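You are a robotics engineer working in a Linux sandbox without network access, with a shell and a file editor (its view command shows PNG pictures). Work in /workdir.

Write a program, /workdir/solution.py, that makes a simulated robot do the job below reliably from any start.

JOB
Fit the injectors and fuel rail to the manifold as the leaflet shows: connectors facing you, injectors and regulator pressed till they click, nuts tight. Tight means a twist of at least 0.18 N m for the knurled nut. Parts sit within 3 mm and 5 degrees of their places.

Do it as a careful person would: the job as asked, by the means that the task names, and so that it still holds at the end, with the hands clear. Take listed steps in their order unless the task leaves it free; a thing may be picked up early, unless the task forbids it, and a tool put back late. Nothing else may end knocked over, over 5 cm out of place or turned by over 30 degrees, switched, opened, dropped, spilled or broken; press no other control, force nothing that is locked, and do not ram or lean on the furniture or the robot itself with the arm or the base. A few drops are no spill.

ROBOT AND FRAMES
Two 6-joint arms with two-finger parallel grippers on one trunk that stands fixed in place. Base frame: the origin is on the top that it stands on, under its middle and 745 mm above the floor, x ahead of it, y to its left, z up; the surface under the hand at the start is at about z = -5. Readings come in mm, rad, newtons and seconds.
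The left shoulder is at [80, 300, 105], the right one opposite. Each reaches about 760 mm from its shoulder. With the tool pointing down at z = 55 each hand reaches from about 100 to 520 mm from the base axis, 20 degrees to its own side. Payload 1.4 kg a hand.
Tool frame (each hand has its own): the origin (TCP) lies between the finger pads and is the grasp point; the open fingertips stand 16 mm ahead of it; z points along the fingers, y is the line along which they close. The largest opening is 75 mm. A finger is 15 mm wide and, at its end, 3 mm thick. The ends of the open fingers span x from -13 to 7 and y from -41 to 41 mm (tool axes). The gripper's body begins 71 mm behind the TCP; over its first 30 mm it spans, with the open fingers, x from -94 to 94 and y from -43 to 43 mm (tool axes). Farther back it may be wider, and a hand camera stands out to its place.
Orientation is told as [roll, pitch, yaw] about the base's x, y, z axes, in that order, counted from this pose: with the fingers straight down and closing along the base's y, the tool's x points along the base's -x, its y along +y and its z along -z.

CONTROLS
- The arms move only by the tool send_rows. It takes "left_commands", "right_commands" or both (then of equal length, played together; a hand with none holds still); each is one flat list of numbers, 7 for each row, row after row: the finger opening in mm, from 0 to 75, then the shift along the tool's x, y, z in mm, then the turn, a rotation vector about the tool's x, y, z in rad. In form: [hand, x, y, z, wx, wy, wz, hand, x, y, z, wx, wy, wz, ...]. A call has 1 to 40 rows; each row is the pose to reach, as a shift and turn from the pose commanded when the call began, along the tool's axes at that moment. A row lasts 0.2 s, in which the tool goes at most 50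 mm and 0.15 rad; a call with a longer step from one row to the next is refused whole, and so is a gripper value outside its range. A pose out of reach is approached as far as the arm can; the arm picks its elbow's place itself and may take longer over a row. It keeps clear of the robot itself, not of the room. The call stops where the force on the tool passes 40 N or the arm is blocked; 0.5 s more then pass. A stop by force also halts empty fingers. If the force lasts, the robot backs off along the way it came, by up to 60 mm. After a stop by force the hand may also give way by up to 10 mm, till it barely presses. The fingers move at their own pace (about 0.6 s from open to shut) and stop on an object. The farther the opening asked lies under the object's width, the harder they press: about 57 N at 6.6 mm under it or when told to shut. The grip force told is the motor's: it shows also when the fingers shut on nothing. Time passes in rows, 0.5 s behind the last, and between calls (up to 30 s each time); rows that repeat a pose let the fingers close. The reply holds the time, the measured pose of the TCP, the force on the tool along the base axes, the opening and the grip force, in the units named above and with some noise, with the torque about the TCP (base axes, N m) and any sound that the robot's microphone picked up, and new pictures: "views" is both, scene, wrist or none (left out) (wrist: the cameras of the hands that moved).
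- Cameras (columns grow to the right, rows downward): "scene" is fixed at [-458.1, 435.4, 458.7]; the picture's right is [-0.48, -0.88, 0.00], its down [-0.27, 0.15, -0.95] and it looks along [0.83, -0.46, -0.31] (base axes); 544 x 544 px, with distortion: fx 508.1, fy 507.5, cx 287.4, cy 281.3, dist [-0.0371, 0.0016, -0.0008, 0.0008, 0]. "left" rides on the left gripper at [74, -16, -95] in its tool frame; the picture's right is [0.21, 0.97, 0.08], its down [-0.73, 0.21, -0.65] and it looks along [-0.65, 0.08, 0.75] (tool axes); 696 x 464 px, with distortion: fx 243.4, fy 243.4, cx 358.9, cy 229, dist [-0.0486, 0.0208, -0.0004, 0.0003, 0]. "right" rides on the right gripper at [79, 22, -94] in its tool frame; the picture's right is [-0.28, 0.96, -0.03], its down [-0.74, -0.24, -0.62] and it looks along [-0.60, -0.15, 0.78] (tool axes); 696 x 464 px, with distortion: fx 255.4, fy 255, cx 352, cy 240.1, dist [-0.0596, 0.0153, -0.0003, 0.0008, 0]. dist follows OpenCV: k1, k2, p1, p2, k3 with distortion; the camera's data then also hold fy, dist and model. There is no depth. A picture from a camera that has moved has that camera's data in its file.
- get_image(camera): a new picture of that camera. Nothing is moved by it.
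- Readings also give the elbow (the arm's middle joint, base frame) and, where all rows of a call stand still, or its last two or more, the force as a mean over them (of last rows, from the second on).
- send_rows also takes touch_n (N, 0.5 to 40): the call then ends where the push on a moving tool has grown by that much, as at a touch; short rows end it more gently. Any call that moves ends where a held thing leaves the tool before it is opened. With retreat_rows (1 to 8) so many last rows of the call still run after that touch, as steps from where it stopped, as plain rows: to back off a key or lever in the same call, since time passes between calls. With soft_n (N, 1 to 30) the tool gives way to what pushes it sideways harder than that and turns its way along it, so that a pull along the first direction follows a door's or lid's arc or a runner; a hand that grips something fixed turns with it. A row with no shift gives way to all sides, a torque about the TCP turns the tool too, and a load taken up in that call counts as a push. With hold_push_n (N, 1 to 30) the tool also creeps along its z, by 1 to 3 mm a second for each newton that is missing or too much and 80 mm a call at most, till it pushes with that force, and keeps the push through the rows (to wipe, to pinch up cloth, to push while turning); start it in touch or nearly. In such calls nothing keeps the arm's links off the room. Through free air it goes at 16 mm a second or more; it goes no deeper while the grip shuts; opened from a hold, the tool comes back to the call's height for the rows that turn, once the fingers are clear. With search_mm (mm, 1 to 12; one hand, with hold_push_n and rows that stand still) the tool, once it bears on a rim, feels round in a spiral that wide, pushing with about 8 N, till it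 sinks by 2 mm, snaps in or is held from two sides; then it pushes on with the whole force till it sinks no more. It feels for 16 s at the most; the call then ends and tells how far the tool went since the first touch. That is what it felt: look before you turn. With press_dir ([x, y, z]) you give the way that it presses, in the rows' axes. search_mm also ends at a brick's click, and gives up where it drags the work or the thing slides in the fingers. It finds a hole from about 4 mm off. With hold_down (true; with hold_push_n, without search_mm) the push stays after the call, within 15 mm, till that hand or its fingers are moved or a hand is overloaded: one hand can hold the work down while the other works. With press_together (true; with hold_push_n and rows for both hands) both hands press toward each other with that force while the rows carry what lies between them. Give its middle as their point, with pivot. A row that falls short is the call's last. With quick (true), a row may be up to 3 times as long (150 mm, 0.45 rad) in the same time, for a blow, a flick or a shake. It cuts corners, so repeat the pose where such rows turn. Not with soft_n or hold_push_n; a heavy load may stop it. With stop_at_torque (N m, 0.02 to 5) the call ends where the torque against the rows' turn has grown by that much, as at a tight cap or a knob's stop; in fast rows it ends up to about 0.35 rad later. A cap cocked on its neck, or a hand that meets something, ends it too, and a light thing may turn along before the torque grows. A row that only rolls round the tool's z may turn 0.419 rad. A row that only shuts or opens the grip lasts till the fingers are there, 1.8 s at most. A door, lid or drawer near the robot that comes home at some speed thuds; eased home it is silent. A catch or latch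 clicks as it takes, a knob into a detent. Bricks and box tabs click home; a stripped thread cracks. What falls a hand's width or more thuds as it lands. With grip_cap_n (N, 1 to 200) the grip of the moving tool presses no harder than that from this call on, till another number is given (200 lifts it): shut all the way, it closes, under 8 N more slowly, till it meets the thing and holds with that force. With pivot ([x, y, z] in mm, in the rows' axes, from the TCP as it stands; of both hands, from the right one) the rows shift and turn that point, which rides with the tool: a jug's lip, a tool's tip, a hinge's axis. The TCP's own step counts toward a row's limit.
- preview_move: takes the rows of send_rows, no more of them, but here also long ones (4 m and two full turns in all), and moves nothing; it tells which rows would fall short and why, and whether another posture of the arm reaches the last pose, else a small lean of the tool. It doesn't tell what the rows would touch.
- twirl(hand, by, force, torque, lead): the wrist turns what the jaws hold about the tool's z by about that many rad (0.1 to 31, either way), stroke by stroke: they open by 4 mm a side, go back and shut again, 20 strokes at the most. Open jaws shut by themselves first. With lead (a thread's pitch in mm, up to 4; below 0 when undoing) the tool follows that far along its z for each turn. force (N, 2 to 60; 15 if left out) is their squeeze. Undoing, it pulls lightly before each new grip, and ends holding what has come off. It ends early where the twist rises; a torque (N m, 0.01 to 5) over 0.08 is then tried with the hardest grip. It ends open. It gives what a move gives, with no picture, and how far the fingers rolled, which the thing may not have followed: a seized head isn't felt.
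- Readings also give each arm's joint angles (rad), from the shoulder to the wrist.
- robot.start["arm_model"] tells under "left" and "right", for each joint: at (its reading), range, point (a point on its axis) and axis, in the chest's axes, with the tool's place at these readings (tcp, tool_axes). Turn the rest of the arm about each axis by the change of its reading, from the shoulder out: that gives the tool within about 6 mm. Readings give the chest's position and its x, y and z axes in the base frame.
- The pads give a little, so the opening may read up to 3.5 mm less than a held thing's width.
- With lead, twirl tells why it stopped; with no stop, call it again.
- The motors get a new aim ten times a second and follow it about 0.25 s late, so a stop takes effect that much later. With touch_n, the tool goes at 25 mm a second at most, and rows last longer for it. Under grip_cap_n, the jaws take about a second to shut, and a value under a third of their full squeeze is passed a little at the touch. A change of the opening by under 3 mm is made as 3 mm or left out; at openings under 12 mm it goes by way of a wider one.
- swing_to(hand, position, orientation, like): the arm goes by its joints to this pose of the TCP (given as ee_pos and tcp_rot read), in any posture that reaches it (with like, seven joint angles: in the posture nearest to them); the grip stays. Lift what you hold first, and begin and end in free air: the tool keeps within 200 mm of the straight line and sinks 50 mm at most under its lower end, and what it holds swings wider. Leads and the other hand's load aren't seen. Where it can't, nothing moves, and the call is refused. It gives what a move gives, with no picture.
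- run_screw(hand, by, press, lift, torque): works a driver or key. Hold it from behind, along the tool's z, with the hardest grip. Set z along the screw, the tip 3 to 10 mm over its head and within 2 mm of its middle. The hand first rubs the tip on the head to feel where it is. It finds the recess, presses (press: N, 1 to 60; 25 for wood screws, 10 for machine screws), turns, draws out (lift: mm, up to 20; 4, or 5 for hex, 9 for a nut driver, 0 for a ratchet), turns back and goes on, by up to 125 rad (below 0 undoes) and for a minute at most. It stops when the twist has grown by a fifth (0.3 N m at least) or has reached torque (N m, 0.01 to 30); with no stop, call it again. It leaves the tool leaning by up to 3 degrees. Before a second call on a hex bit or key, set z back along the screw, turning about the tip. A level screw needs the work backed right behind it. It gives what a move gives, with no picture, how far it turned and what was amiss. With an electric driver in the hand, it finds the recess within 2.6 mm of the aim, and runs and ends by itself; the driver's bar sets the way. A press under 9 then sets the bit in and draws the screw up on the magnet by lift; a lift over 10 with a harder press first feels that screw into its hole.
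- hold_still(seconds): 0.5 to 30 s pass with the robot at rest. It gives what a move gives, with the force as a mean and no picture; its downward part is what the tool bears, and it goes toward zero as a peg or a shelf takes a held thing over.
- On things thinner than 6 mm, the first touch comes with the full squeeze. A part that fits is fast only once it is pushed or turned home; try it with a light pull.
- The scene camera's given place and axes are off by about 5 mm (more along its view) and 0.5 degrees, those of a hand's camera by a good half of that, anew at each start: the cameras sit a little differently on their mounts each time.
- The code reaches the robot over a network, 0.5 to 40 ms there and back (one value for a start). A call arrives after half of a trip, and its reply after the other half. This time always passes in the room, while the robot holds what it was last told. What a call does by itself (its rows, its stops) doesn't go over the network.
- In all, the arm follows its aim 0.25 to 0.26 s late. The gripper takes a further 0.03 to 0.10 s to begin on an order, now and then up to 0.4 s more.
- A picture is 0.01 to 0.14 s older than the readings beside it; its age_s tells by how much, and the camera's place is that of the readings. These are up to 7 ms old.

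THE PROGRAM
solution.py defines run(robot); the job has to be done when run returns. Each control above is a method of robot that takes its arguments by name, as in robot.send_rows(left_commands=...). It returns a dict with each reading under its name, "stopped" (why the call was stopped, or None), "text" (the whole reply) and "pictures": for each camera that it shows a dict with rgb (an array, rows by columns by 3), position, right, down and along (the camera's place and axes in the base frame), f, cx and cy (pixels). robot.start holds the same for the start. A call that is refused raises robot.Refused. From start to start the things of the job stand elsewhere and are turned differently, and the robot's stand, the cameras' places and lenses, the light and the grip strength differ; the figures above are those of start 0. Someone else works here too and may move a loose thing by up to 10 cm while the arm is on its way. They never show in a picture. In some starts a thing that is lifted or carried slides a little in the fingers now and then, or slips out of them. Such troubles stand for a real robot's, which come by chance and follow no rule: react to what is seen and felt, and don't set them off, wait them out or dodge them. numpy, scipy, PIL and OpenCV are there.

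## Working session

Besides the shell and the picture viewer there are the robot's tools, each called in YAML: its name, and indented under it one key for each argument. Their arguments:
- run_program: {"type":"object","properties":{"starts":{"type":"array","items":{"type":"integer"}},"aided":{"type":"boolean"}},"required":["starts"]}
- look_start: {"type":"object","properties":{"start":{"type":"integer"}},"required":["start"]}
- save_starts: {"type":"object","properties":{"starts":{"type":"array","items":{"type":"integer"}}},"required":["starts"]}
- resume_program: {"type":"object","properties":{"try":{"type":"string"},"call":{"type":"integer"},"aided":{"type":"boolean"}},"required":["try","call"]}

Start 0 reads:
t: 0.0
left_ee_pos: [396.5, 294.7, 121.2]
left_tcp_rot: [-0.009, 0.009, 0.0]
left_ft_force: [0.6, -0.8, 0.5]
left_torque: [0.02, -0.03, 0.02]
left_gripper_width: 74.9
left_finger_force: 0.2
left_joint angles: [0.01, 0.433, 0.0, 1.312, 1.403, 1.562, 0.01]
left_elbow: [190.9, 299.0, 345.0]
right_ee_pos: [398.1, -294.7, 123.7]
right_tcp_rot: [0.009, 0.014, 0.0]
right_ft_force: [-0.4, -0.2, 0.3]
right_torque: [0.02, 0.0, -0.01]
right_gripper_width: 74.9
right_finger_force: 0.0
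right_joint angles: [0.01, 0.447, 0.0, 1.285, 1.424, 1.562, 0.01]
right_elbow: [194.0, -299.0, 342.8]
chest position: [-0.1, 0.1, 105.0]
chest axes: [[1.0, 0.0, 0.0], [0.0, 1.0, 0.0], [0.0, 0.0, 1.0]]
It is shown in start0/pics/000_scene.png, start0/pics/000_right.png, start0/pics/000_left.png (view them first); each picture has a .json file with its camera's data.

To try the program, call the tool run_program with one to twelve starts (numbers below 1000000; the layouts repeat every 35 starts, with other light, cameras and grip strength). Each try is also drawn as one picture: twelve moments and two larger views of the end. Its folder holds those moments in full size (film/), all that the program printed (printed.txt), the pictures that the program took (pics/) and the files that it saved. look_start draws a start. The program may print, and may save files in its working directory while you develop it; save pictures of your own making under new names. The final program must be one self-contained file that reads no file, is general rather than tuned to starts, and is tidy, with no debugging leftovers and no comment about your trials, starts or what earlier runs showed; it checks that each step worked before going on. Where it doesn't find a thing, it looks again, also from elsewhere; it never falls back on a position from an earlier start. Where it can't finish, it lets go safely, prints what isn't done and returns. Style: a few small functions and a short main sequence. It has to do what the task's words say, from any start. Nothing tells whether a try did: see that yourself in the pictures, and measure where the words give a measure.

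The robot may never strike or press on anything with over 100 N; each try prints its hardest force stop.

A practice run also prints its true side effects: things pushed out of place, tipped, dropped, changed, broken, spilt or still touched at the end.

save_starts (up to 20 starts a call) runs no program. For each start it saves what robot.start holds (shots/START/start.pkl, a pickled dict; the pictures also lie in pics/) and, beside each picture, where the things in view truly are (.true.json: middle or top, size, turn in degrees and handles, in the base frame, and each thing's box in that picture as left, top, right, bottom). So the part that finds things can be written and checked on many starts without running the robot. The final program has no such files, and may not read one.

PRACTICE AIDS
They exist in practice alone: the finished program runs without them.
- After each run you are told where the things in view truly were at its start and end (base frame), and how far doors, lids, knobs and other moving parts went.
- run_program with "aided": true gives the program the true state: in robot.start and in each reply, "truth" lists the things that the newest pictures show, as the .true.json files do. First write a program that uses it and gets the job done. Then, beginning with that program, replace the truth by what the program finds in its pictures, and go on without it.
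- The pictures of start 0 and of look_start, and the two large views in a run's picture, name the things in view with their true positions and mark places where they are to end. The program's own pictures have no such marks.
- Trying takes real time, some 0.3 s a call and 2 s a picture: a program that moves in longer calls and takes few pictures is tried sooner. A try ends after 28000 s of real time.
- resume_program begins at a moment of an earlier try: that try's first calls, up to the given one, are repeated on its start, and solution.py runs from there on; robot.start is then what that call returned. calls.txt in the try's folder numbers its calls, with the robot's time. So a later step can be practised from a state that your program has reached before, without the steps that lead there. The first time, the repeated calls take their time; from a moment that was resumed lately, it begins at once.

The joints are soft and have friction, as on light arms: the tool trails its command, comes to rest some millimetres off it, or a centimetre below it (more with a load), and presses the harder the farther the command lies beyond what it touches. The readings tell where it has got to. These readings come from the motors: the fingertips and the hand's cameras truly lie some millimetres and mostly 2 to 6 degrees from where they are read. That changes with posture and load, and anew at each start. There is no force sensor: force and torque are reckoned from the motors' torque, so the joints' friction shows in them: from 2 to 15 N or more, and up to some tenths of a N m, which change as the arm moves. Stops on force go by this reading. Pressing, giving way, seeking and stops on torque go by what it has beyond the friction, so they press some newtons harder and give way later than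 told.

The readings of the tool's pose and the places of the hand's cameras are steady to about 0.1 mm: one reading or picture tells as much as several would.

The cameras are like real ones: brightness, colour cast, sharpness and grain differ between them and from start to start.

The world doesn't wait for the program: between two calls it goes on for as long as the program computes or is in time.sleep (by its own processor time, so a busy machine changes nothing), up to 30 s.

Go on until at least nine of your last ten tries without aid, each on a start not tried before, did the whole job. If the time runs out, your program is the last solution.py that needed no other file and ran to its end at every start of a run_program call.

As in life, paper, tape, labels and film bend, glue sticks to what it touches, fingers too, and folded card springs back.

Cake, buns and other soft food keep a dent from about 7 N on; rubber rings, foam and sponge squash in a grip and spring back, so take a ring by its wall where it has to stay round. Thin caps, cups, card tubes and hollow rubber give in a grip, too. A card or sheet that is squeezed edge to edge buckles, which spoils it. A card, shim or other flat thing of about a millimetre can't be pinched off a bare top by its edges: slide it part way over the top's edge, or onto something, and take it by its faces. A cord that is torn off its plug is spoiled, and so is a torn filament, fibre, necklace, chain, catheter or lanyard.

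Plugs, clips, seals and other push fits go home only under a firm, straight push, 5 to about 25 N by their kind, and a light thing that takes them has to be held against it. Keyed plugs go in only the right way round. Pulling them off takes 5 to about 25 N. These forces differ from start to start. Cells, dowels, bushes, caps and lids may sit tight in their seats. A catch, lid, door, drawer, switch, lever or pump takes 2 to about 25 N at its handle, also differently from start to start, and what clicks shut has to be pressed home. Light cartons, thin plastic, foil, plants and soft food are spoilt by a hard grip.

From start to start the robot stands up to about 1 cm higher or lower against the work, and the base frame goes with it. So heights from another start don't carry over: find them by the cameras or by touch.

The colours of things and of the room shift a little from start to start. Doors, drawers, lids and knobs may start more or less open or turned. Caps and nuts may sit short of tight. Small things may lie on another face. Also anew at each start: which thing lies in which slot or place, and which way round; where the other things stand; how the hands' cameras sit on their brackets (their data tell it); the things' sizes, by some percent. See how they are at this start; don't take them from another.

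```bash
cd /workdir; ls -laR . | head -50; cat start0/pics/*.json; nproc; free -g; python3 -c "import cv2, scipy, numpy; print(cv2.__version__, scipy.__version__, numpy.__version__)"
```

```text
.:
total 16
drwxr-xr-x  4 agent agent 4096 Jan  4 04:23 .
drwxr-xr-x 22 root  root  4096 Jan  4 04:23 ..
drwxr-xr-x  2 agent agent 4096 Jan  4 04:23 pics
drwxr-xr-x  3 agent agent 4096 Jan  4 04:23 start0

./pics:
total 8
drwxr-xr-x 2 agent agent 4096 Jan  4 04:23 .
drwxr-xr-x 4 agent agent 4096 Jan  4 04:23 ..

./start0:
total 12
drwxr-xr-x 3 agent agent 4096 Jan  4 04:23 .
drwxr-xr-x 4 agent agent 4096 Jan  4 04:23 ..
drwxr-xr-x 2 agent agent 4096 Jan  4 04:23 pics

./start0/pics:
total 1432
drwxr-xr-x 2 agent agent   4096 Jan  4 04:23 .
drwxr-xr-x 3 agent agent   4096 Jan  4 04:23 ..
-rw-r--r-- 1 agent agent    272 Jan  1  1970 000_left.json
-rw-r--r-- 1 agent agent 494839 Jan  1  1970 000_left.png
-rw-r--r-- 1 agent agent    274 Jan  1  1970 000_right.json
-rw-r--r-- 1 agent agent 429165 Jan  1  1970 000_right.png
-rw-r--r-- 1 agent agent    274 Jan  1  1970 000_scene.json
-rw-r--r-- 1 agent agent 519647 Jan  1  1970 000_scene.png
{"position": [322.7, 279.2, 217.0], "right": [-0.2086, 0.974, -0.0881], "down": [0.7329, 0.2153, 0.6452], "along": [0.6475, 0.07, -0.7589], "f": 243.4, "cx": 358.9, "cy": 229.0, "fy": 243.4, "dist": [-0.0486, 0.0208, -0.0004, 0.0003, 0], "model": "radial", "age_s": 0.102}{"position": [320.2, -273.2, 217.8], "right": [0.2857, 0.9577, 0.0345], "down": [0.7531, -0.2465, 0.61], "along": [0.5926, -0.1483, -0.7917], "f": 255.4, "cx": 352.0, "cy": 240.1, "fy": 255.0, "dist": [-0.0596, 0.0153, -0.0003, 0.0008, 0], "model": "radial", "age_s": 0.081}{"position": [-458.1, 435.4, 458.7], "right": [-0.483, -0.8756, 0.0], "down": [-0.2684, 0.148, -0.9519], "along":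 [0.8335, -0.4598, -0.3065], "f": 508.1, "cx": 287.4, "cy": 281.3, "fy": 507.5, "dist": [-0.0371, 0.0016, -0.0008, 0.0008, 0], "model": "radial", "age_s": 0.079}2
               total        used        free      shared  buff/cache   available
Mem:               3           0           3           0           0           3
Swap:              0           0           0
4.12.0 1.16.1 2.3.5
```

View /workdir/start0/pics/000_scene.png

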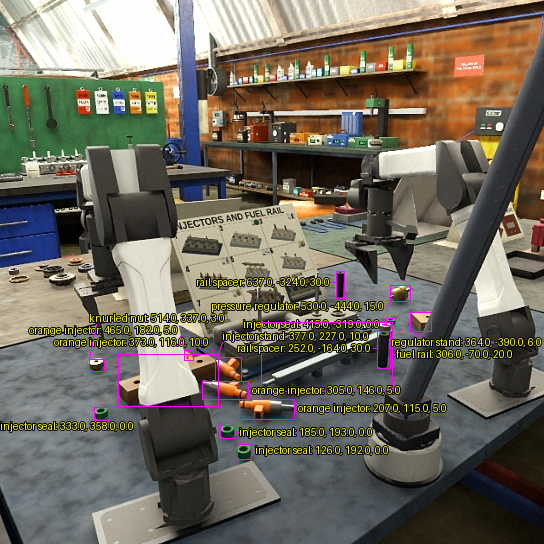

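View /workdir/start0/pics/000_right.png

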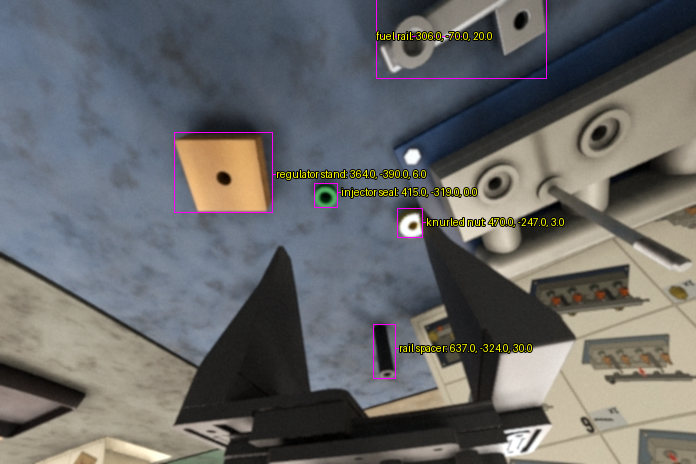

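View /workdir/start0/pics/000_left.png

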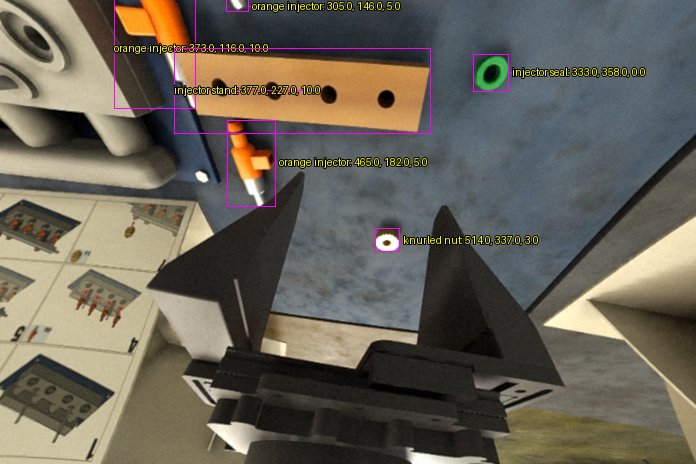

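save_starts:
  starts: [0,1,2,3,4,5,6,7,8,9,10,11]

```text
shots/0: start.pkl, pics/000_scene.true.json, pics/000_right.true.json, pics/000_left.true.json
shots/1: start.pkl, pics/000_scene.true.json, pics/000_right.true.json, pics/000_left.true.json
shots/2: start.pkl, pics/000_scene.true.json, pics/000_right.true.json, pics/000_left.true.json
shots/3: start.pkl, pics/000_scene.true.json, pics/000_right.true.json, pics/000_left.true.json
shots/4: start.pkl, pics/000_scene.true.json, pics/000_right.true.json, pics/000_left.true.json
shots/5: start.pkl, pics/000_scene.true.json, pics/000_right.true.json, pics/000_left.true.json
shots/6: start.pkl, pics/000_scene.true.json, pics/000_right.true.json, pics/000_left.true.json
shots/7: start.pkl, pics/000_scene.true.json, pics/000_right.true.json, pics/000_left.true.json
shots/8: start.pkl, pics/000_scene.true.json, pics/000_right.true.json, pics/000_left.true.json
shots/9: start.pkl, pics/000_scene.true.json, pics/000_right.true.json, pics/000_left.true.json
shots/10: start.pkl, pics/000_scene.true.json, pics/000_right.true.json, pics/000_left.true.json
shots/11: start.pkl, pics/000_scene.true.json, pics/000_right.true.json, pics/000_left.true.json
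```

look_start:
  start: 1

```text
t: 0.0
left_ee_pos: [395.8, 295.0, 121.2]
left_tcp_rot: [-0.007, 0.012, 0.0]
left_ft_force: [0.6, -0.5, 0.4]
left_torque: [-0.02, -0.01, 0.0]
left_gripper_width: 75.1
left_finger_force: 0.0
left_joint angles: [0.01, 0.435, 0.0, 1.312, 1.408, 1.564, 0.01]
left_elbow: [191.1, 298.9, 344.9]
right_ee_pos: [397.0, -295.4, 123.7]
right_tcp_rot: [0.007, 0.016, 0.002]
right_ft_force: [0.0, -0.3, -0.1]
right_torque: [0.0, -0.04, 0.03]
right_gripper_width: 75.1
right_finger_force: 0.1
right_joint angles: [0.009, 0.445, 0.0, 1.288, 1.426, 1.564, 0.007]
right_elbow: [192.9, -299.1, 343.2]
chest position: [-0.1, -0.0, 105.0]
chest axes: [[1.0, 0.0, 0.0], [0.0, 1.0, 0.0], [0.0, 0.0, 1.0]]
pictures: runs/002_start1/pics/000_scene.png, runs/002_start1/pics/000_right.png, runs/002_start1/pics/000_left.png
```

```bash
cd /workdir; ls -R shots/0 runs; for c in scene left right; do cat shots/0/pics/000_$c.true.json; echo; done; python3 -c "
import pickle
s=pickle.load(open('shots/0/start.pkl','rb'))
for k,v in s.items():
    if k!='pictures': print(k,v)
print({k:{a:(b if a!='rgb' else b.shape) for a,b in v.items()} for k,v in s['pictures'].items()})
"
```

```text
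runs:
002_start1

runs/002_start1:
pics

runs/002_start1/pics:
000_left.json
000_left.png
000_right.json
000_right.png
000_scene.json
000_scene.png

shots/0:
pics
start.pkl

shots/0/pics:
000_left.json
000_left.png
000_left.true.json
000_right.json
000_right.png
000_right.true.json
000_scene.json
000_scene.png
000_scene.true.json
{"time_s": 0.0, "things": [{"name": "injector seal", "centre": [333.0, 358.0, 0.0], "size": [21.0, 21.0, 11.0], "yaw": 176.0, "tilt": 0, "foot_top_z": [-5.0, 6.0], "box": [94, 407, 109, 420]}, {"name": "injector seal", "centre": [126.0, 192.0, 0.0], "size": [21.0, 21.0, 11.0], "yaw": 102.0, "tilt": 0, "foot_top_z": [-5.0, 6.0], "box": [237, 444, 251, 459]}, {"name": "injector seal", "centre": [185.0, 193.0, 0.0], "size": [21.0, 21.0, 11.0], "yaw": 114.0, "tilt": 0, "foot_top_z": [-5.0, 6.0], "box": [220, 425, 235, 438]}, {"name": "injector seal", "centre": [415.0, -319.0, 0.0], "size": [21.0, 21.0, 11.0], "yaw": -49.0, "tilt": 0, "foot_top_z": [-5.0, 6.0], "box": [386, 318, 395, 325]}, {"name": "fuel rail", "centre": [306.0, -70.0, 20.0], "size": [347.0, 55.0, 49.0], "yaw": -78.0, "tilt": 0, "foot_top_z": [-5.0, 44.0], "box": [261, 322, 392, 391]}, {"name": "rail spacer", "centre": [252.0, -164.0, 30.0], "size": [20.0, 20.0, 69.0], "yaw": 75.0, "tilt": 0, "foot_top_z": [-5.0, 64.0], "box": [377, 331, 390, 368]}, {"name": "rail spacer", "centre": [637.0, -324.0, 30.0], "size": [20.0, 20.0, 69.0], "yaw": -104.0, "tilt": 0, "foot_top_z": [-5.0, 64.0], "box": [336, 271, 344, 298]}, {"name": "orange injector", "centre": [373.0, 116.0, 10.0], "size": [21.0, 36.0, 93.0], "yaw": 101.0, "tilt": 90, "foot_top_z": [-9.0, 29.0], "box": [215, 357, 241, 381]}, {"name": "orange injector", "centre": [305.0, 146.0, 5.0], "size": [21.0, 36.0, 93.0], "yaw": -57.0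, "tilt": 90, "foot_top_z": [-7.0, 17.0], "box": [202, 381, 248, 399]}, {"name": "orange injector", "centre": [207.0, 115.0, 5.0], "size": [21.0, 36.0, 93.0], "yaw": 143.0, "tilt": 90, "foot_top_z": [-7.0, 17.0], "box": [239, 399, 294, 419]}, {"name": "orange injector", "centre": [465.0, 182.0, 5.0], "size": [21.0, 36.0, 93.0], "yaw": -74.0, "tilt": 90, "foot_top_z": [-7.0, 17.0], "box": [184, 350, 193, 360]}, {"name": "knurled nut", "centre": [514.0, 337.0, 3.0], "size": [27.0, 27.0, 16.0], "yaw": 77.0, "tilt": 0, "foot_top_z": [-5.0, 11.0], "box": [89, 359, 104, 371]}, {"name": "knurled nut", "centre": [470.0, -247.0, 3.0], "size": [27.0, 27.0, 16.0], "yaw": -52.0, "tilt": 0, "foot_top_z": [-5.0, 11.0]}, {"name": "pressure regulator", "centre": [530.0, -444.0, 15.0], "size": [42.0, 42.0, 61.0], "yaw": 3.0, "tilt": 104, "foot_top_z": [-21.0, 51.0], "box": [390, 285, 410, 301]}, {"name": "injector stand", "centre": [377.0, 227.0, 10.0], "size": [179.0, 42.0, 29.0], "yaw": -79.0, "tilt": 0, "foot_top_z": [-5.0, 24.0], "box": [118, 354, 218, 406]}, {"name": "regulator stand", "centre": [364.0, -390.0, 6.0], "size": [63.0, 63.0, 21.0], "yaw": -20.0, "tilt": 0, "foot_top_z": [-5.0, 16.0], "box": [410, 312, 431, 331]}]}
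{"time_s": 0.0, "things": [{"name": "injector seal", "centre": [333.0, 358.0, 0.0], "size": [21.0, 21.0, 11.0], "yaw": 176.0, "tilt": 0, "foot_top_z": [-5.0, 6.0], "box": [473, 54, 508, 91]}, {"name": "injector seal", "centre": [126.0, 192.0, 0.0], "size": [21.0, 21.0, 11.0], "yaw": 102.0, "tilt": 0, "foot_top_z": [-5.0, 6.0]}, {"name": "injector seal", "centre": [185.0, 193.0, 0.0], "size": [21.0, 21.0, 11.0], "yaw": 114.0, "tilt": 0, "foot_top_z": [-5.0, 6.0]}, {"name": "injector seal", "centre": [415.0, -319.0, 0.0], "size": [21.0, 21.0, 11.0], "yaw": -49.0, "tilt": 0, "foot_top_z": [-5.0, 6.0]}, {"name": "fuel rail", "centre": [306.0, -70.0, 20.0], "size": [347.0, 55.0, 49.0], "yaw": -78.0, "tilt": 0, "foot_top_z": [-5.0, 44.0]}, {"name": "rail spacer", "centre": [252.0, -164.0, 30.0], "size": [20.0, 20.0, 69.0], "yaw": 75.0, "tilt": 0, "foot_top_z": [-5.0, 64.0]}, {"name": "rail spacer", "centre": [637.0, -324.0, 30.0], "size": [20.0, 20.0, 69.0], "yaw": -104.0, "tilt": 0, "foot_top_z": [-5.0, 64.0]}, {"name": "orange injector", "centre": [373.0, 116.0, 10.0], "size": [21.0, 36.0, 93.0], "yaw": 101.0, "tilt": 90, "foot_top_z": [-9.0, 29.0], "box": [114, -13, 195, 108]}, {"name": "orange injector", "centre": [305.0, 146.0, 5.0], "size": [21.0, 36.0, 93.0], "yaw": -57.0, "tilt": 90, "foot_top_z": [-7.0, 17.0], "box": [226, -9, 248, 11]}, {"name": "orange injector", "centre": [207.0, 115.0, 5.0], "size": [21.0, 36.0, 93.0], "yaw": 143.0, "tilt": 90, "foot_top_z": [-7.0, 17.0]}, {"name": "orange injector", "centre": [465.0, 182.0, 5.0], "size": [21.0, 36.0, 93.0], "yaw": -74.0, "tilt": 90, "foot_top_z": [-7.0, 17.0], "box": [227, 120, 275, 206]}, {"name": "knurled nut", "centre": [514.0, 337.0, 3.0], "size": [27.0, 27.0, 16.0], "yaw": 77.0, "tilt": 0, "foot_top_z": [-5.0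, 11.0], "box": [375, 228, 399, 251]}, {"name": "knurled nut", "centre": [470.0, -247.0, 3.0], "size": [27.0, 27.0, 16.0], "yaw": -52.0, "tilt": 0, "foot_top_z": [-5.0, 11.0]}, {"name": "pressure regulator", "centre": [530.0, -444.0, 15.0], "size": [42.0, 42.0, 61.0], "yaw": 3.0, "tilt": 104, "foot_top_z": [-21.0, 51.0]}, {"name": "injector stand", "centre": [377.0, 227.0, 10.0], "size": [179.0, 42.0, 29.0], "yaw": -79.0, "tilt": 0, "foot_top_z": [-5.0, 24.0], "box": [174, 48, 430, 133]}, {"name": "regulator stand", "centre": [364.0, -390.0, 6.0], "size": [63.0, 63.0, 21.0], "yaw": -20.0, "tilt": 0, "foot_top_z": [-5.0, 16.0]}]}
{"time_s": 0.0, "things": [{"name": "injector seal", "centre": [333.0, 358.0, 0.0], "size": [21.0, 21.0, 11.0], "yaw": 176.0, "tilt": 0, "foot_top_z": [-5.0, 6.0]}, {"name": "injector seal", "centre": [126.0, 192.0, 0.0], "size": [21.0, 21.0, 11.0], "yaw": 102.0, "tilt": 0, "foot_top_z": [-5.0, 6.0]}, {"name": "injector seal", "centre": [185.0, 193.0, 0.0], "size": [21.0, 21.0, 11.0], "yaw": 114.0, "tilt": 0, "foot_top_z": [-5.0, 6.0]}, {"name": "injector seal", "centre": [415.0, -319.0, 0.0], "size": [21.0, 21.0, 11.0], "yaw": -49.0, "tilt": 0, "foot_top_z": [-5.0, 6.0], "box": [314, 183, 337, 207]}, {"name": "fuel rail", "centre": [306.0, -70.0, 20.0], "size": [347.0, 55.0, 49.0], "yaw": -78.0, "tilt": 0, "foot_top_z": [-5.0, 44.0], "box": [376, -5, 546, 78]}, {"name": "rail spacer", "centre": [252.0, -164.0, 30.0], "size": [20.0, 20.0, 69.0], "yaw": 75.0, "tilt": 0, "foot_top_z": [-5.0, 64.0]}, {"name": "rail spacer", "centre": [637.0, -324.0, 30.0], "size": [20.0, 20.0, 69.0], "yaw": -104.0, "tilt": 0, "foot_top_z": [-5.0, 64.0], "box": [373, 324, 395, 378]}, {"name": "orange injector", "centre": [373.0, 116.0, 10.0], "size": [21.0, 36.0, 93.0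], "yaw": 101.0, "tilt": 90, "foot_top_z": [-9.0, 29.0]}, {"name": "orange injector", "centre": [305.0, 146.0, 5.0], "size": [21.0, 36.0, 93.0], "yaw": -57.0, "tilt": 90, "foot_top_z": [-7.0, 17.0]}, {"name": "orange injector", "centre": [207.0, 115.0, 5.0], "size": [21.0, 36.0, 93.0], "yaw": 143.0, "tilt": 90, "foot_top_z": [-7.0, 17.0]}, {"name": "orange injector", "centre": [465.0, 182.0, 5.0], "size": [21.0, 36.0, 93.0], "yaw": -74.0, "tilt": 90, "foot_top_z": [-7.0, 17.0]}, {"name": "knurled nut", "centre": [514.0, 337.0, 3.0], "size": [27.0, 27.0, 16.0], "yaw": 77.0, "tilt": 0, "foot_top_z": [-5.0, 11.0]}, {"name": "knurled nut", "centre": [470.0, -247.0, 3.0], "size": [27.0, 27.0, 16.0], "yaw": -52.0, "tilt": 0, "foot_top_z": [-5.0, 11.0], "box": [397, 208, 422, 237]}, {"name": "pressure regulator", "centre": [530.0, -444.0, 15.0], "size": [42.0, 42.0, 61.0], "yaw": 3.0, "tilt": 104, "foot_top_z": [-21.0, 51.0]}, {"name": "injector stand", "centre": [377.0, 227.0, 10.0], "size": [179.0, 42.0, 29.0], "yaw": -79.0, "tilt": 0, "foot_top_z": [-5.0, 24.0]}, {"name": "regulator stand", "centre": [364.0, -390.0, 6.0], "size": [63.0, 63.0, 21.0], "yaw": -20.0, "tilt": 0, "foot_top_z": [-5.0, 16.0], "box": [174, 132, 272, 212]}]}
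stopped None
text t: 0.0
left_ee_pos: [396.5, 294.7, 121.2]
left_tcp_rot: [-0.009, 0.009, 0.0]
left_ft_force: [0.6, -0.8, 0.5]
left_torque: [0.02, -0.03, 0.02]
left_gripper_width: 74.9
left_finger_force: 0.2
left_joint angles: [0.01, 0.433, 0.0, 1.312, 1.403, 1.562, 0.01]
left_elbow: [190.9, 299.0, 345.0]
right_ee_pos: [398.1, -294.7, 123.7]
right_tcp_rot: [0.009, 0.014, 0.0]
right_ft_force: [-0.4, -0.2, 0.3]
right_torque: [0.02, 0.0, -0.01]
right_gripper_width: 74.9
right_finger_force: 0.0
right_joint angles: [0.01, 0.447, 0.0, 1.285, 1.424, 1.562, 0.01]
right_elbow: [194.0, -299.0, 342.8]
chest position: [-0.1, 0.1, 105.0]
chest axes: [[1.0, 0.0, 0.0], [0.0, 1.0, 0.0], [0.0, 0.0, 1.0]]
t 0.0
left_ee_pos [396.5, 294.7, 121.2]
left_tcp_rot [-0.009, 0.009, 0.0]
left_ft_force [0.6, -0.8, 0.5]
left_torque [0.02, -0.03, 0.02]
left_gripper_width 74.9
left_finger_force 0.2
left_joint angles [0.01, 0.433, 0.0, 1.312, 1.403, 1.562, 0.01]
left_elbow [190.9, 299.0, 345.0]
right_ee_pos [398.1, -294.7, 123.7]
right_tcp_rot [0.009, 0.014, 0.0]
right_ft_force [-0.4, -0.2, 0.3]
right_torque [0.02, 0.0, -0.01]
right_gripper_width 74.9
right_finger_force 0.0
right_joint angles [0.01, 0.447, 0.0, 1.285, 1.424, 1.562, 0.01]
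right_elbow [194.0, -299.0, 342.8]
chest position [-0.1, 0.1, 105.0]
chest axes [[1.0, 0.0, 0.0], [0.0, 1.0, 0.0], [0.0, 0.0, 1.0]]
arm_model {'left': {'at': [0.00995, 0.43284, 0.0, 1.31301, 1.40412, 1.5612, 0.00977], 'range': [[-2.58309, 3.01942], [-1.53589, 2.05949], [0.0, 0.0], [0.03491, 3.05433], [-1.53589, 1.53589], [0.03491, 3.10669], [-2.05949, 2.05949]], 'point': [[60.0, 300.0, -40.9], [80.0, 299.8, 0.0], [80.0, 299.8, 0.0], [190.7, 298.7, 239.7], [442.4, 296.2, 256.1], [481.3, 295.8, 181.8], [441.5, 295.9, 146.8]], 'axis': [[0.0, 0.0, -1.0], [0.0099, 1.0, 0.0], [0.0, 0.0, 0.0], [0.0099, 1.0, 0.0], [0.0099, 1.0, 0.0], [0.9999, -0.0099, -0.0082], [0.0083, 0.0094, 0.9999]], 'slides': [False, False, False, False, False, False, False], 'tcp': [396.4, 294.7, 16.2], 'tool_axes': [[-1.0, 0.0001, 0.0083], [0.0, 1.0, -0.0094], [-0.0083, -0.0094, -0.9999]]}, 'right': {'at': [0.01012, 0.44611, 0.0, 1.28439, 1.42454, 1.56277, 0.01047], 'range': [[-2.58309, 3.01942], [-1.53589, 2.05949], [0.0, 0.0], [0.03491, 3.05433], [-1.53589, 1.53589], [0.03491, 3.10669], [-2.05949, 2.05949]], 'point': [[60.0, -300.0, -40.9], [80.0, -299.8, 0.0], [80.0, -299.8, 0.0], [193.9, -298.6, 238.2], [445.3, -296.1, 258.5], [483.8, -295.7, 184.0], [443.8, -295.8, 149.2]], 'axis': [[0.0, 0.0, 1.0], [-0.0102, 0.9999, 0.0], [0.0, 0.0, 0.0], [-0.0102, 0.9999, 0.0], [-0.0102, 0.9999, 0.0], [-0.9999, -0.0102, 0.0133], [-0.0133, 0.0079, -0.9999]], 'slides': [False, False, False, False, False, False, False], 'tcp': [398.1, -294.8, 18.8], 'tool_axes': [[-0.9999, 0.0003, 0.0133], [0.0004, 1.0, 0.0079], [-0.0133, 0.0079, -0.9999]]}}
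{'scene': {'position': array([-458.1,  435.4,  458.7]), 'right': array([-0.483 , -0.8756,  0.    ]), 'down': array([-0.2684,  0.148 , -0.9519]), 'along': array([ 0.8335, -0.4598, -0.3065]), 'f': 508.1, 'cx': 287.4, 'cy': 281.3, 'fy': 507.5, 'dist': array([-0.0371,  0.0016, -0.0008,  0.0008,  0.    ]), 'model': 'radial', 'age_s': 0.079, 'rgb': (544, 544, 3)}, 'right': {'position': array([ 320.2, -273.2,  217.8]), 'right': array([0.2857, 0.9577, 0.0345]), 'down': array([ 0.7531, -0.2465,  0.61  ]), 'along': array([ 0.5926, -0.1483, -0.7917]), 'f': 255.4, 'cx': 352.0, 'cy': 240.1, 'fy': 255.0, 'dist': array([-0.0596,  0.0153, -0.0003,  0.0008,  0.    ]), 'model': 'radial', 'age_s': 0.081, 'rgb': (464, 696, 3)}, 'left': {'position': array([322.7, 279.2, 217. ]), 'right': array([-0.2086,  0.974 , -0.0881]), 'down': array([0.7329, 0.2153, 0.6452]), 'along': array([ 0.6475,  0.07  , -0.7589]), 'f': 243.4, 'cx': 358.9, 'cy': 229.0, 'fy': 243.4, 'dist': array([-0.0486,  0.0208, -0.0004,  0.0003,  0.    ]), 'model': 'radial', 'age_s': 0.102, 'rgb': (464, 696, 3)}}
```

View /workdir/runs/002_start1/pics/000_scene.png

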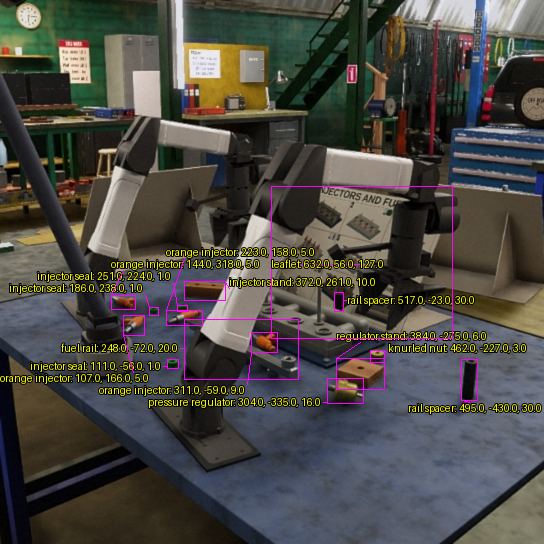

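```bash
cd /workdir; cat > mont.py <<'E'
import sys, cv2, numpy as np
def mont(files, cols, out, scale=1.0):
    ims=[cv2.imread(f) if isinstance(f,str) else f for f in files]
    ims=[cv2.resize(i,None,fx=scale,fy=scale,interpolation=cv2.INTER_AREA if scale<1 else cv2.INTER_CUBIC) for i in ims]
    h=max(i.shape[0] for i in ims); w=max(i.shape[1] for i in ims)
    rows=(len(ims)+cols-1)//cols
    M=np.zeros((rows*h,cols*w,3),np.uint8)
    for k,i in enumerate(ims):
        M[k//cols*h:k//cols*h+i.shape[0],k%cols*w:k%cols*w+i.shape[1]]=i
    cv2.imwrite(out,M)
if __name__=='__main__':
    mont(sys.argv[4:],int(sys.argv[2]),sys.argv[1],float(sys.argv[3]))
E
mkdir -p v; python3 mont.py v/a.png 3 1 shots/{2,3,4,5,6,7}/pics/000_scene.png
python3 - <<'E'
import json,pickle
for s in range(12):
    t=json.load(open(f'shots/{s}/pics/000_scene.true.json'))['things']
    p=pickle.load(open(f'shots/{s}/start.pkl','rb'))
    print('START',s,p['pictures']['scene']['position'],p['pictures']['scene']['rgb'].shape,p['pictures']['left']['rgb'].shape, p['left_ee_pos'])
    for x in t: print('   ',x['name'],x['centre'],x['size'],x['yaw'],x['tilt'],x['foot_top_z'],{k:v for k,v in x.items() if k not in('name','centre','size','yaw','tilt','foot_top_z','box')})
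    if s>3: break
E
```

```text
START 0 [-458.1  435.4  458.7] (544, 544, 3) (464, 696, 3) [396.5, 294.7, 121.2]
    injector seal [333.0, 358.0, 0.0] [21.0, 21.0, 11.0] 176.0 0 [-5.0, 6.0] {}
    injector seal [126.0, 192.0, 0.0] [21.0, 21.0, 11.0] 102.0 0 [-5.0, 6.0] {}
    injector seal [185.0, 193.0, 0.0] [21.0, 21.0, 11.0] 114.0 0 [-5.0, 6.0] {}
    injector seal [415.0, -319.0, 0.0] [21.0, 21.0, 11.0] -49.0 0 [-5.0, 6.0] {}
    fuel rail [306.0, -70.0, 20.0] [347.0, 55.0, 49.0] -78.0 0 [-5.0, 44.0] {}
    rail spacer [252.0, -164.0, 30.0] [20.0, 20.0, 69.0] 75.0 0 [-5.0, 64.0] {}
    rail spacer [637.0, -324.0, 30.0] [20.0, 20.0, 69.0] -104.0 0 [-5.0, 64.0] {}
    orange injector [373.0, 116.0, 10.0] [21.0, 36.0, 93.0] 101.0 90 [-9.0, 29.0] {}
    orange injector [305.0, 146.0, 5.0] [21.0, 36.0, 93.0] -57.0 90 [-7.0, 17.0] {}
    orange injector [207.0, 115.0, 5.0] [21.0, 36.0, 93.0] 143.0 90 [-7.0, 17.0] {}
    orange injector [465.0, 182.0, 5.0] [21.0, 36.0, 93.0] -74.0 90 [-7.0, 17.0] {}
    knurled nut [514.0, 337.0, 3.0] [27.0, 27.0, 16.0] 77.0 0 [-5.0, 11.0] {}
    knurled nut [470.0, -247.0, 3.0] [27.0, 27.0, 16.0] -52.0 0 [-5.0, 11.0] {}
    pressure regulator [530.0, -444.0, 15.0] [42.0, 42.0, 61.0] 3.0 104 [-21.0, 51.0] {}
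    injector stand [377.0, 227.0, 10.0] [179.0, 42.0, 29.0] -79.0 0 [-5.0, 24.0] {}
    regulator stand [364.0, -390.0, 6.0] [63.0, 63.0, 21.0] -20.0 0 [-5.0, 16.0] {}
START 1 [ -317.  -1125.3   518.7] (544, 544, 3) (464, 696, 3) [395.8, 295.0, 121.2]
    injector seal [407.0, 311.0, 1.0] [21.0, 21.0, 10.0] -155.0 0 [-4.0, 6.0] {}
    injector seal [186.0, 238.0, 1.0] [21.0, 21.0, 10.0] 130.0 0 [-4.0, 6.0] {}
    injector seal [111.0, -56.0, 1.0] [21.0, 21.0, 10.0] -12.0 0 [-4.0, 6.0] {}
    injector seal [251.0, 224.0, 1.0] [21.0, 21.0, 10.0] 132.0 0 [-4.0, 6.0] {}
    fuel rail [248.0, -72.0, 20.0] [344.0, 54.0, 49.0] -80.0 0 [-4.0, 45.0] {}
    rail spacer [495.0, -430.0, 30.0] [20.0, 20.0, 69.0] -70.0 0 [-4.0, 64.0] {}
    rail spacer [517.0, -23.0, 30.0] [20.0, 20.0, 69.0] 126.0 0 [-4.0, 64.0] {}
    orange injector [144.0, 318.0, 5.0] [21.0, 35.0, 92.0] 10.0 90 [-6.0, 17.0] {}
    orange injector [107.0, 166.0, 5.0] [21.0, 35.0, 92.0] 137.0 90 [-6.0, 17.0] {}
    orange injector [223.0, 158.0, 5.0] [21.0, 35.0, 92.0] 106.0 90 [-6.0, 17.0] {}
    orange injector [311.0, -59.0, 9.0] [21.0, 35.0, 92.0] 177.0 90 [-8.0, 25.0] {}
    knurled nut [462.0, -227.0, 3.0] [27.0, 27.0, 16.0] 24.0 0 [-4.0, 11.0] {}
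    pressure regulator [304.0, -335.0, 16.0] [42.0, 42.0, 60.0] 32.0 104 [-19.0, 51.0] {}
    injector stand [372.0, 261.0, 10.0] [177.0, 42.0, 29.0] -43.0 0 [-4.0, 25.0] {}
    regulator stand [384.0, -275.0, 6.0] [63.0, 63.0, 21.0] -67.0 0 [-4.0, 16.0] {}
    leaflet [632.0, 56.0, 127.0] [415.0, 190.0, 262.0] -81.0 0 [-4.0, 258.0] {}
START 2 [  127.8 -1319.    542.6] (544, 544, 3) (464, 696, 3) [396.2, 295.2, 128.4]
    injector seal [456.0, -427.0, 3.0] [21.0, 21.0, 10.0] -168.0 0 [-3.0, 8.0] {}
    injector seal [281.0, 96.0, 3.0] [21.0, 21.0, 10.0] 157.0 0 [-3.0, 8.0] {}
    injector seal [326.0, -190.0, 3.0] [21.0, 21.0, 10.0] -46.0 0 [-3.0, 8.0] {}
    injector seal [260.0, 132.0, 3.0] [21.0, 21.0, 10.0] -85.0 0 [-3.0, 8.0] {}
    fuel rail [190.0, -264.0, 22.0] [342.0, 54.0, 49.0] 94.0 0 [-3.0, 46.0] {}
    rail spacer [297.0, -261.0, 32.0] [20.0, 20.0, 68.0] 141.0 0 [-3.0, 66.0] {}
    rail spacer [450.0, -489.0, 32.0] [20.0, 20.0, 68.0] 147.0 0 [-3.0, 66.0] {}
    orange injector [382.0, -10.0, 14.0] [21.0, 35.0, 92.0] 98.0 90 [0.0, 28.0] {}
    orange injector [181.0, -7.0, 7.0] [21.0, 35.0, 92.0] 63.0 90 [-5.0, 19.0] {}
    orange injector [444.0, 99.0, 7.0] [21.0, 35.0, 92.0] 171.0 90 [-5.0, 19.0] {}
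    orange injector [465.0, 1.0, 18.0] [21.0, 35.0, 92.0] -71.0 105 [-12.0, 48.0] {}
    knurled nut [437.0, 244.0, 5.0] [27.0, 27.0, 16.0] 33.0 0 [-3.0, 13.0] {}
    knurled nut [196.0, 209.0, 5.0] [27.0, 27.0, 16.0] -49.0 0 [-3.0, 13.0] {}
    pressure regulator [192.0, -506.0, 17.0] [41.0, 41.0, 60.0] -53.0 104 [-12.0, 46.0] {}
    injector stand [369.0, 148.0, 12.0] [176.0, 41.0, 29.0] -84.0 0 [-3.0, 26.0] {}
    leaflet [456.0, 559.0, 127.0] [411.0, 188.0, 260.0] -174.0 0 [-3.0, 257.0] {}
START 3 [-34.4 915.5 377. ] (544, 544, 3) (464, 696, 3) [396.5, 295.6, 120.6]
    injector seal [496.0, 181.0, 0.0] [19.0, 19.0, 10.0] 42.0 0 [-5.0, 4.0] {}
    injector seal [313.0, 237.0, 0.0] [19.0, 19.0, 10.0] 61.0 0 [-5.0, 4.0] {}
    injector seal [155.0, 363.0, 0.0] [19.0, 19.0, 10.0] 7.0 0 [-5.0, 4.0] {}
    injector seal [568.0, 234.0, 0.0] [19.0, 19.0, 10.0] 5.0 0 [-5.0, 4.0] {}
    fuel rail [297.0, -23.0, 19.0] [318.0, 50.0, 45.0] -118.0 4 [-5.0, 43.0] {}
    rail spacer [181.0, -243.0, 26.0] [18.0, 18.0, 64.0] 171.0 0 [-5.0, 58.0] {}
    rail spacer [335.0, -210.0, 26.0] [18.0, 18.0, 64.0] -171.0 0 [-5.0, 58.0] {}
    orange injector [410.0, 450.0, 4.0] [19.0, 33.0, 85.0] 41.0 90 [-7.0, 15.0] {}
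    orange injector [268.0, 318.0, 4.0] [19.0, 33.0, 85.0] -71.0 90 [-7.0, 15.0] {}
    orange injector [324.0, 208.0, 4.0] [19.0, 33.0, 85.0] -84.0 90 [-7.0, 15.0] {}
    orange injector [615.0, 360.0, 4.0] [19.0, 33.0, 85.0] 136.0 90 [-7.0, 15.0] {}
    knurled nut [427.0, -317.0, 2.0] [25.0, 25.0, 14.0] 8.0 0 [-5.0, 9.0] {}
    knurled nut [156.0, -186.0, 2.0] [25.0, 25.0, 14.0] -130.0 0 [-5.0, 9.0] {}
    injector stand [432.0, 246.0, 14.0] [164.0, 38.0, 27.0] -107.0 90 [-5.0, 33.0] {}
    leaflet [640.0, -39.0, 134.0] [440.0, 202.0, 278.0] -93.0 0 [-5.0, 273.0] {}
START 4 [-313.1  663.4  365.6] (544, 544, 3) (464, 696, 3) [396.1, 295.8, 126.5]
    injector seal [410.0, -310.0, -4.0] [19.0, 19.0, 9.0] -164.0 0 [-9.0, 0.0] {}
    injector seal [443.0, 121.0, -4.0] [19.0, 19.0, 9.0] 47.0 0 [-9.0, 0.0] {}
    injector seal [237.0, 34.0, -4.0] [19.0, 19.0, 9.0] -133.0 0 [-9.0, 0.0] {}
    fuel rail [206.0, -195.0, 13.0] [310.0, 49.0, 44.0] -82.0 0 [-9.0, 35.0] {}
    rail spacer [476.0, -285.0, 22.0] [18.0, 18.0, 62.0] -92.0 0 [-9.0, 53.0] {}
    rail spacer [434.0, -440.0, 22.0] [18.0, 18.0, 62.0] 135.0 0 [-9.0, 53.0] {}
    orange injector [538.0, 290.0, 0.0] [19.0, 32.0, 83.0] 62.0 90 [-11.0, 10.0] {}
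    orange injector [261.0, -56.0, 0.0] [19.0, 32.0, 83.0] -167.0 90 [-11.0, 10.0] {}
    orange injector [107.0, 71.0, 0.0] [19.0, 32.0, 83.0] -54.0 90 [-11.0, 10.0] {}
    orange injector [448.0, 255.0, 0.0] [19.0, 32.0, 83.0] 7.0 90 [-11.0, 10.0] {}
    knurled nut [266.0, -481.0, -2.0] [24.0, 24.0, 14.0] 91.0 0 [-9.0, 5.0] {}
    pressure regulator [561.0, -364.0, 9.0] [38.0, 38.0, 54.0] -20.0 104 [-23.0, 41.0] {}
    regulator stand [363.0, -370.0, 19.0] [56.0, 56.0, 19.0] 66.0 90 [-9.0, 47.0] {}
    injector stand [323.0, 255.0, 4.0] [160.0, 38.0, 26.0] -86.0 0 [-9.0, 17.0] {}
    leaflet [632.0, 1.0, 131.0] [444.0, 204.0, 281.0] -78.0 0 [-9.0, 272.0] {}
    leaflet [392.0, 665.0, 131.0] [444.0, 204.0, 281.0] -171.0 0 [-9.0, 272.0] {}
```

View /workdir/v/a.png

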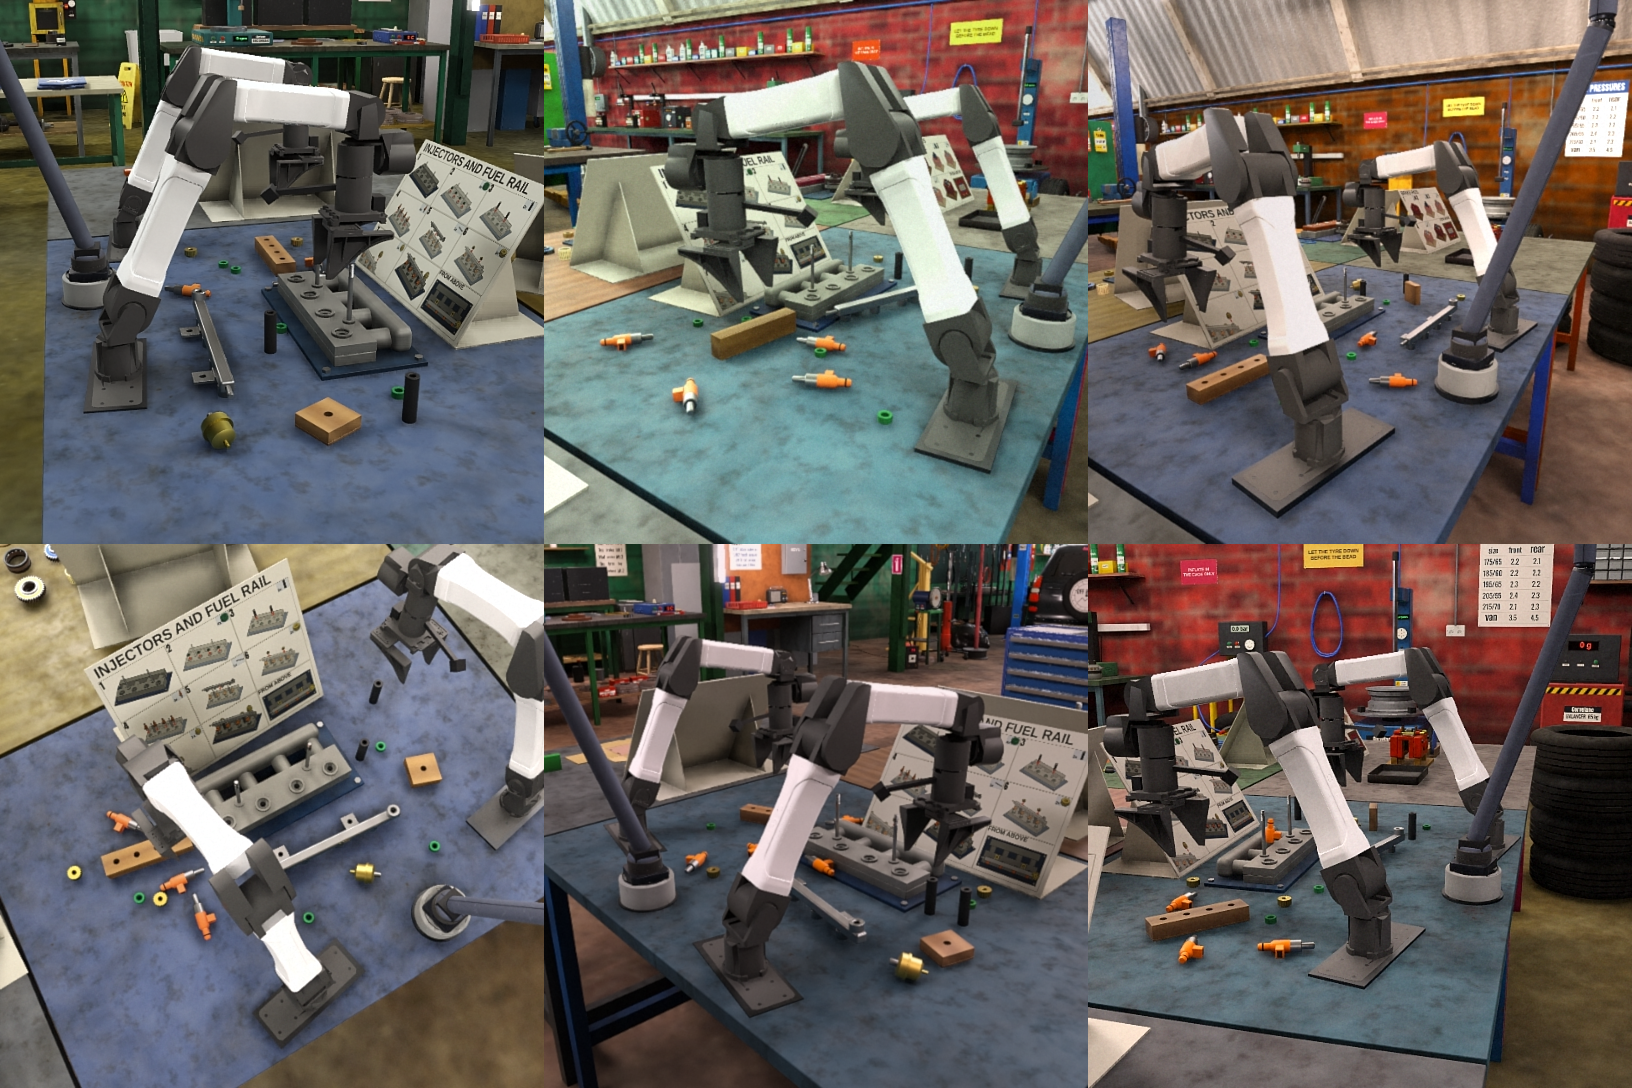

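```bash
cd /workdir; cat > solution.py <<'E'
import numpy as np, pickle
from scipy.spatial.transform import Rotation as Rot
R0=np.diag([-1.,1,-1])
def rpy(r): return Rot.from_euler('xyz',r).as_matrix()@R0
def run(robot):
    s=robot.start
    print(s.get('truth'))
    log=[]
    def swing(h,p,o):
        try:
            r=robot.swing_to(hand=h,position=list(p),orientation=list(o))
            print(h,p,o); print(r['text'])
        except robot.Refused as e: print('REFUSED',h,p,o,e)
    def pic(h):
        r=robot.get_image(camera=h); print(r['text']); log.append(r)
    for h,ps in (('left',[((450,200,260),(0,-0.3,-0.3)),((500,150,260),(0,-0.3,0.1)),((500,60,260),(0,-0.3,0.1)),((500,-20,260),(0,-0.3,0.1)),((480,60,200),(0,-0.3,0.1)),((400,300,260),(0,0,0))]),):
        for p,o in ps:
            swing(h,p,o); pic(h)
    for h,ps in (('right',[((450,-100,260),(0,-0.3,0.1)),((480,-40,200),(0,-0.3,0.1)),((400,-50,200),(0,0.5,0.1)),((300,-50,200),(0,0.5,0.1)),((400,-300,260),(0,0,0))]),):
        for p,o in ps:
            swing(h,p,o); pic(h)
    pickle.dump(log,open('log.pkl','wb'))
E
```

```text
(no output)
```

run_program:
  starts: [1]
  aided: true

```text
start 1: the program ran to its end; ended at 1 s after 22 calls; force stops 0; side effects: none; picture: runs/003_start1/film.png
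truly, at the start (base frame, mm): injector seal middle [407.0, 311.0, 1.0], turned -155.0 degrees; injector seal middle [186.0, 238.0, 1.0], turned 130.0 degrees; injector seal middle [111.0, -56.0, 1.0], turned -12.0 degrees; injector seal middle [251.0, 224.0, 1.0], turned 132.0 degrees; fuel rail middle [248.0, -72.0, 20.0], turned -80.0 degrees; rail spacer middle [495.0, -430.0, 30.0], turned -70.0 degrees; rail spacer middle [517.0, -23.0, 30.0], turned 126.0 degrees; orange injector middle [144.0, 318.0, 5.0], turned 10.0 degrees; orange injector middle [107.0, 166.0, 5.0], turned 137.0 degrees; orange injector middle [223.0, 158.0, 5.0], turned 106.0 degrees; orange injector middle [311.0, -59.0, 9.0], turned 177.0 degrees; knurled nut middle [462.0, -227.0, 3.0], turned 24.0 degrees; pressure regulator middle [304.0, -335.0, 16.0], turned 32.0 degrees; injector stand middle [372.0, 261.0, 10.0], turned -43.0 degrees; regulator stand middle [384.0, -275.0, 6.0], turned -67.0 degrees; leaflet middle [632.0, 56.0, 127.0], turned -81.0 degrees
truly, at the end (base frame, mm): injector seal middle [407.0, 311.0, 1.0], turned -155.0 degrees; injector seal middle [186.0, 238.0, 1.0], turned 130.0 degrees; injector seal middle [111.0, -56.0, 1.0], turned -12.0 degrees; injector seal middle [251.0, 224.0, 1.0], turned 132.0 degrees; fuel rail middle [248.0, -72.0, 20.0], turned -80.0 degrees; rail spacer middle [495.0, -430.0, 30.0], turned -70.0 degrees; rail spacer middle [517.0, -23.0, 30.0], turned 126.0 degrees; orange injector middle [144.0, 318.0, 5.0], turned 10.0 degrees; orange injector middle [107.0, 166.0, 5.0], turned 137.0 degrees; orange injector middle [223.0, 158.0, 5.0], turned 106.0 degrees; orange injector middle [311.0, -59.0, 9.0], turned 177.0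 degrees; knurled nut middle [462.0, -227.0, 3.0], turned 24.0 degrees; pressure regulator middle [304.0, -335.0, 16.0], turned 32.0 degrees; injector stand middle [372.0, 261.0, 10.0], turned -43.0 degrees; regulator stand middle [384.0, -275.0, 6.0], turned -67.0 degrees; leaflet middle [632.0, 56.0, 127.0], turned -81.0 degrees
name': 'rail spacer', 'centre': [495.0, -430.0, 30.0], 'size': [20.0, 20.0, 69.0], 'yaw': -70.0, 'tilt': 0, 'foot_top_z': [-4.0, 64.0]}, {'name': 'rail spacer', 'centre': [517.0, -23.0, 30.0], 'size': [20.0, 20.0, 69.0], 'yaw': 126.0, 'tilt': 0, 'foot_top_z': [-4.0, 64.0]}, {'name': 'orange injector', 'centre': [144.0, 318.0, 5.0], 'size': [21.0, 35.0, 92.0], 'yaw': 10.0, 'tilt': 90, 'foot_top_z': [-6.0, 17.0]}, {'name': 'orange injector', 'centre': [107.0, 166.0, 5.0], 'size': [21.0, 35.0, 92.0], 'yaw': 137.0, 'tilt': 90, 'foot_top_z': [-6.0, 17.0]}, {'name': 'orange injector', 'centre': [223.0, 158.0, 5.0], 'size': [21.0, 35.0, 92.0], 'yaw': 106.0, 'tilt': 90, 'foot_top_z': [-6.0, 17.0]}, {'name': 'orange injector', 'centre': [311.0, -59.0, 9.0], 'size': [21.0, 35.0, 92.0], 'yaw': 177.0, 'tilt': 90, 'foot_top_z': [-8.0, 25.0]}, {'name': 'knurled nut', 'centre': [462.0, -227.0, 3.0], 'size': [27.0, 27.0, 16.0], 'yaw': 24.0, 'tilt': 0, 'foot_top_z': [-4.0, 11.0]}, {'name': 'pressure regulator', 'centre': [304.0, -335.0, 16.0], 'size': [42.0, 42.0, 60.0], 'yaw': 32.0, 'tilt': 104, 'foot_top_z': [-19.0, 51.0]}, {'name': 'injector stand', 'centre': [372.0, 261.0, 10.0], 'size': [177.0, 42.0, 29.0], 'yaw': -43.0, 'tilt': 0, 'foot_top_z': [-4.0, 25.0]}, {'name': 'regulator stand', 'centre': [384.0, -275.0, 6.0], 'size': [63.0, 63.0, 21.0], 'yaw': -67.0, 'tilt': 0, 'foot_top_z': [-4.0, 16.0]}, {'name': 'leaflet', 'centre': [632.0, 56.0, 127.0], 'size':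 [415.0, 190.0, 262.0], 'yaw': -81.0, 'tilt': 0, 'foot_top_z': [-4.0, 258.0]}]
REFUSED left (450, 200, 260) (0, -0.3, -0.3) it found no way there; nothing moved
taken
REFUSED left (500, 150, 260) (0, -0.3, 0.1) it found no way there; nothing moved
taken
REFUSED left (500, 60, 260) (0, -0.3, 0.1) it found no way there; nothing moved
taken
REFUSED left (500, -20, 260) (0, -0.3, 0.1) it found no way there; nothing moved
taken
REFUSED left (480, 60, 200) (0, -0.3, 0.1) it found no way there; nothing moved
taken
REFUSED left (400, 300, 260) (0, 0, 0) it found no way there; nothing moved
taken
REFUSED right (450, -100, 260) (0, -0.3, 0.1) it found no way there; nothing moved
taken
REFUSED right (480, -40, 200) (0, -0.3, 0.1) it found no way there; nothing moved
taken
REFUSED right (400, -50, 200) (0, 0.5, 0.1) it found no way there; nothing moved
taken
REFUSED right (300, -50, 200) (0, 0.5, 0.1) it found no way there; nothing moved
taken
REFUSED right (400, -300, 260) (0, 0, 0) it found no way there; nothing moved
taken
```

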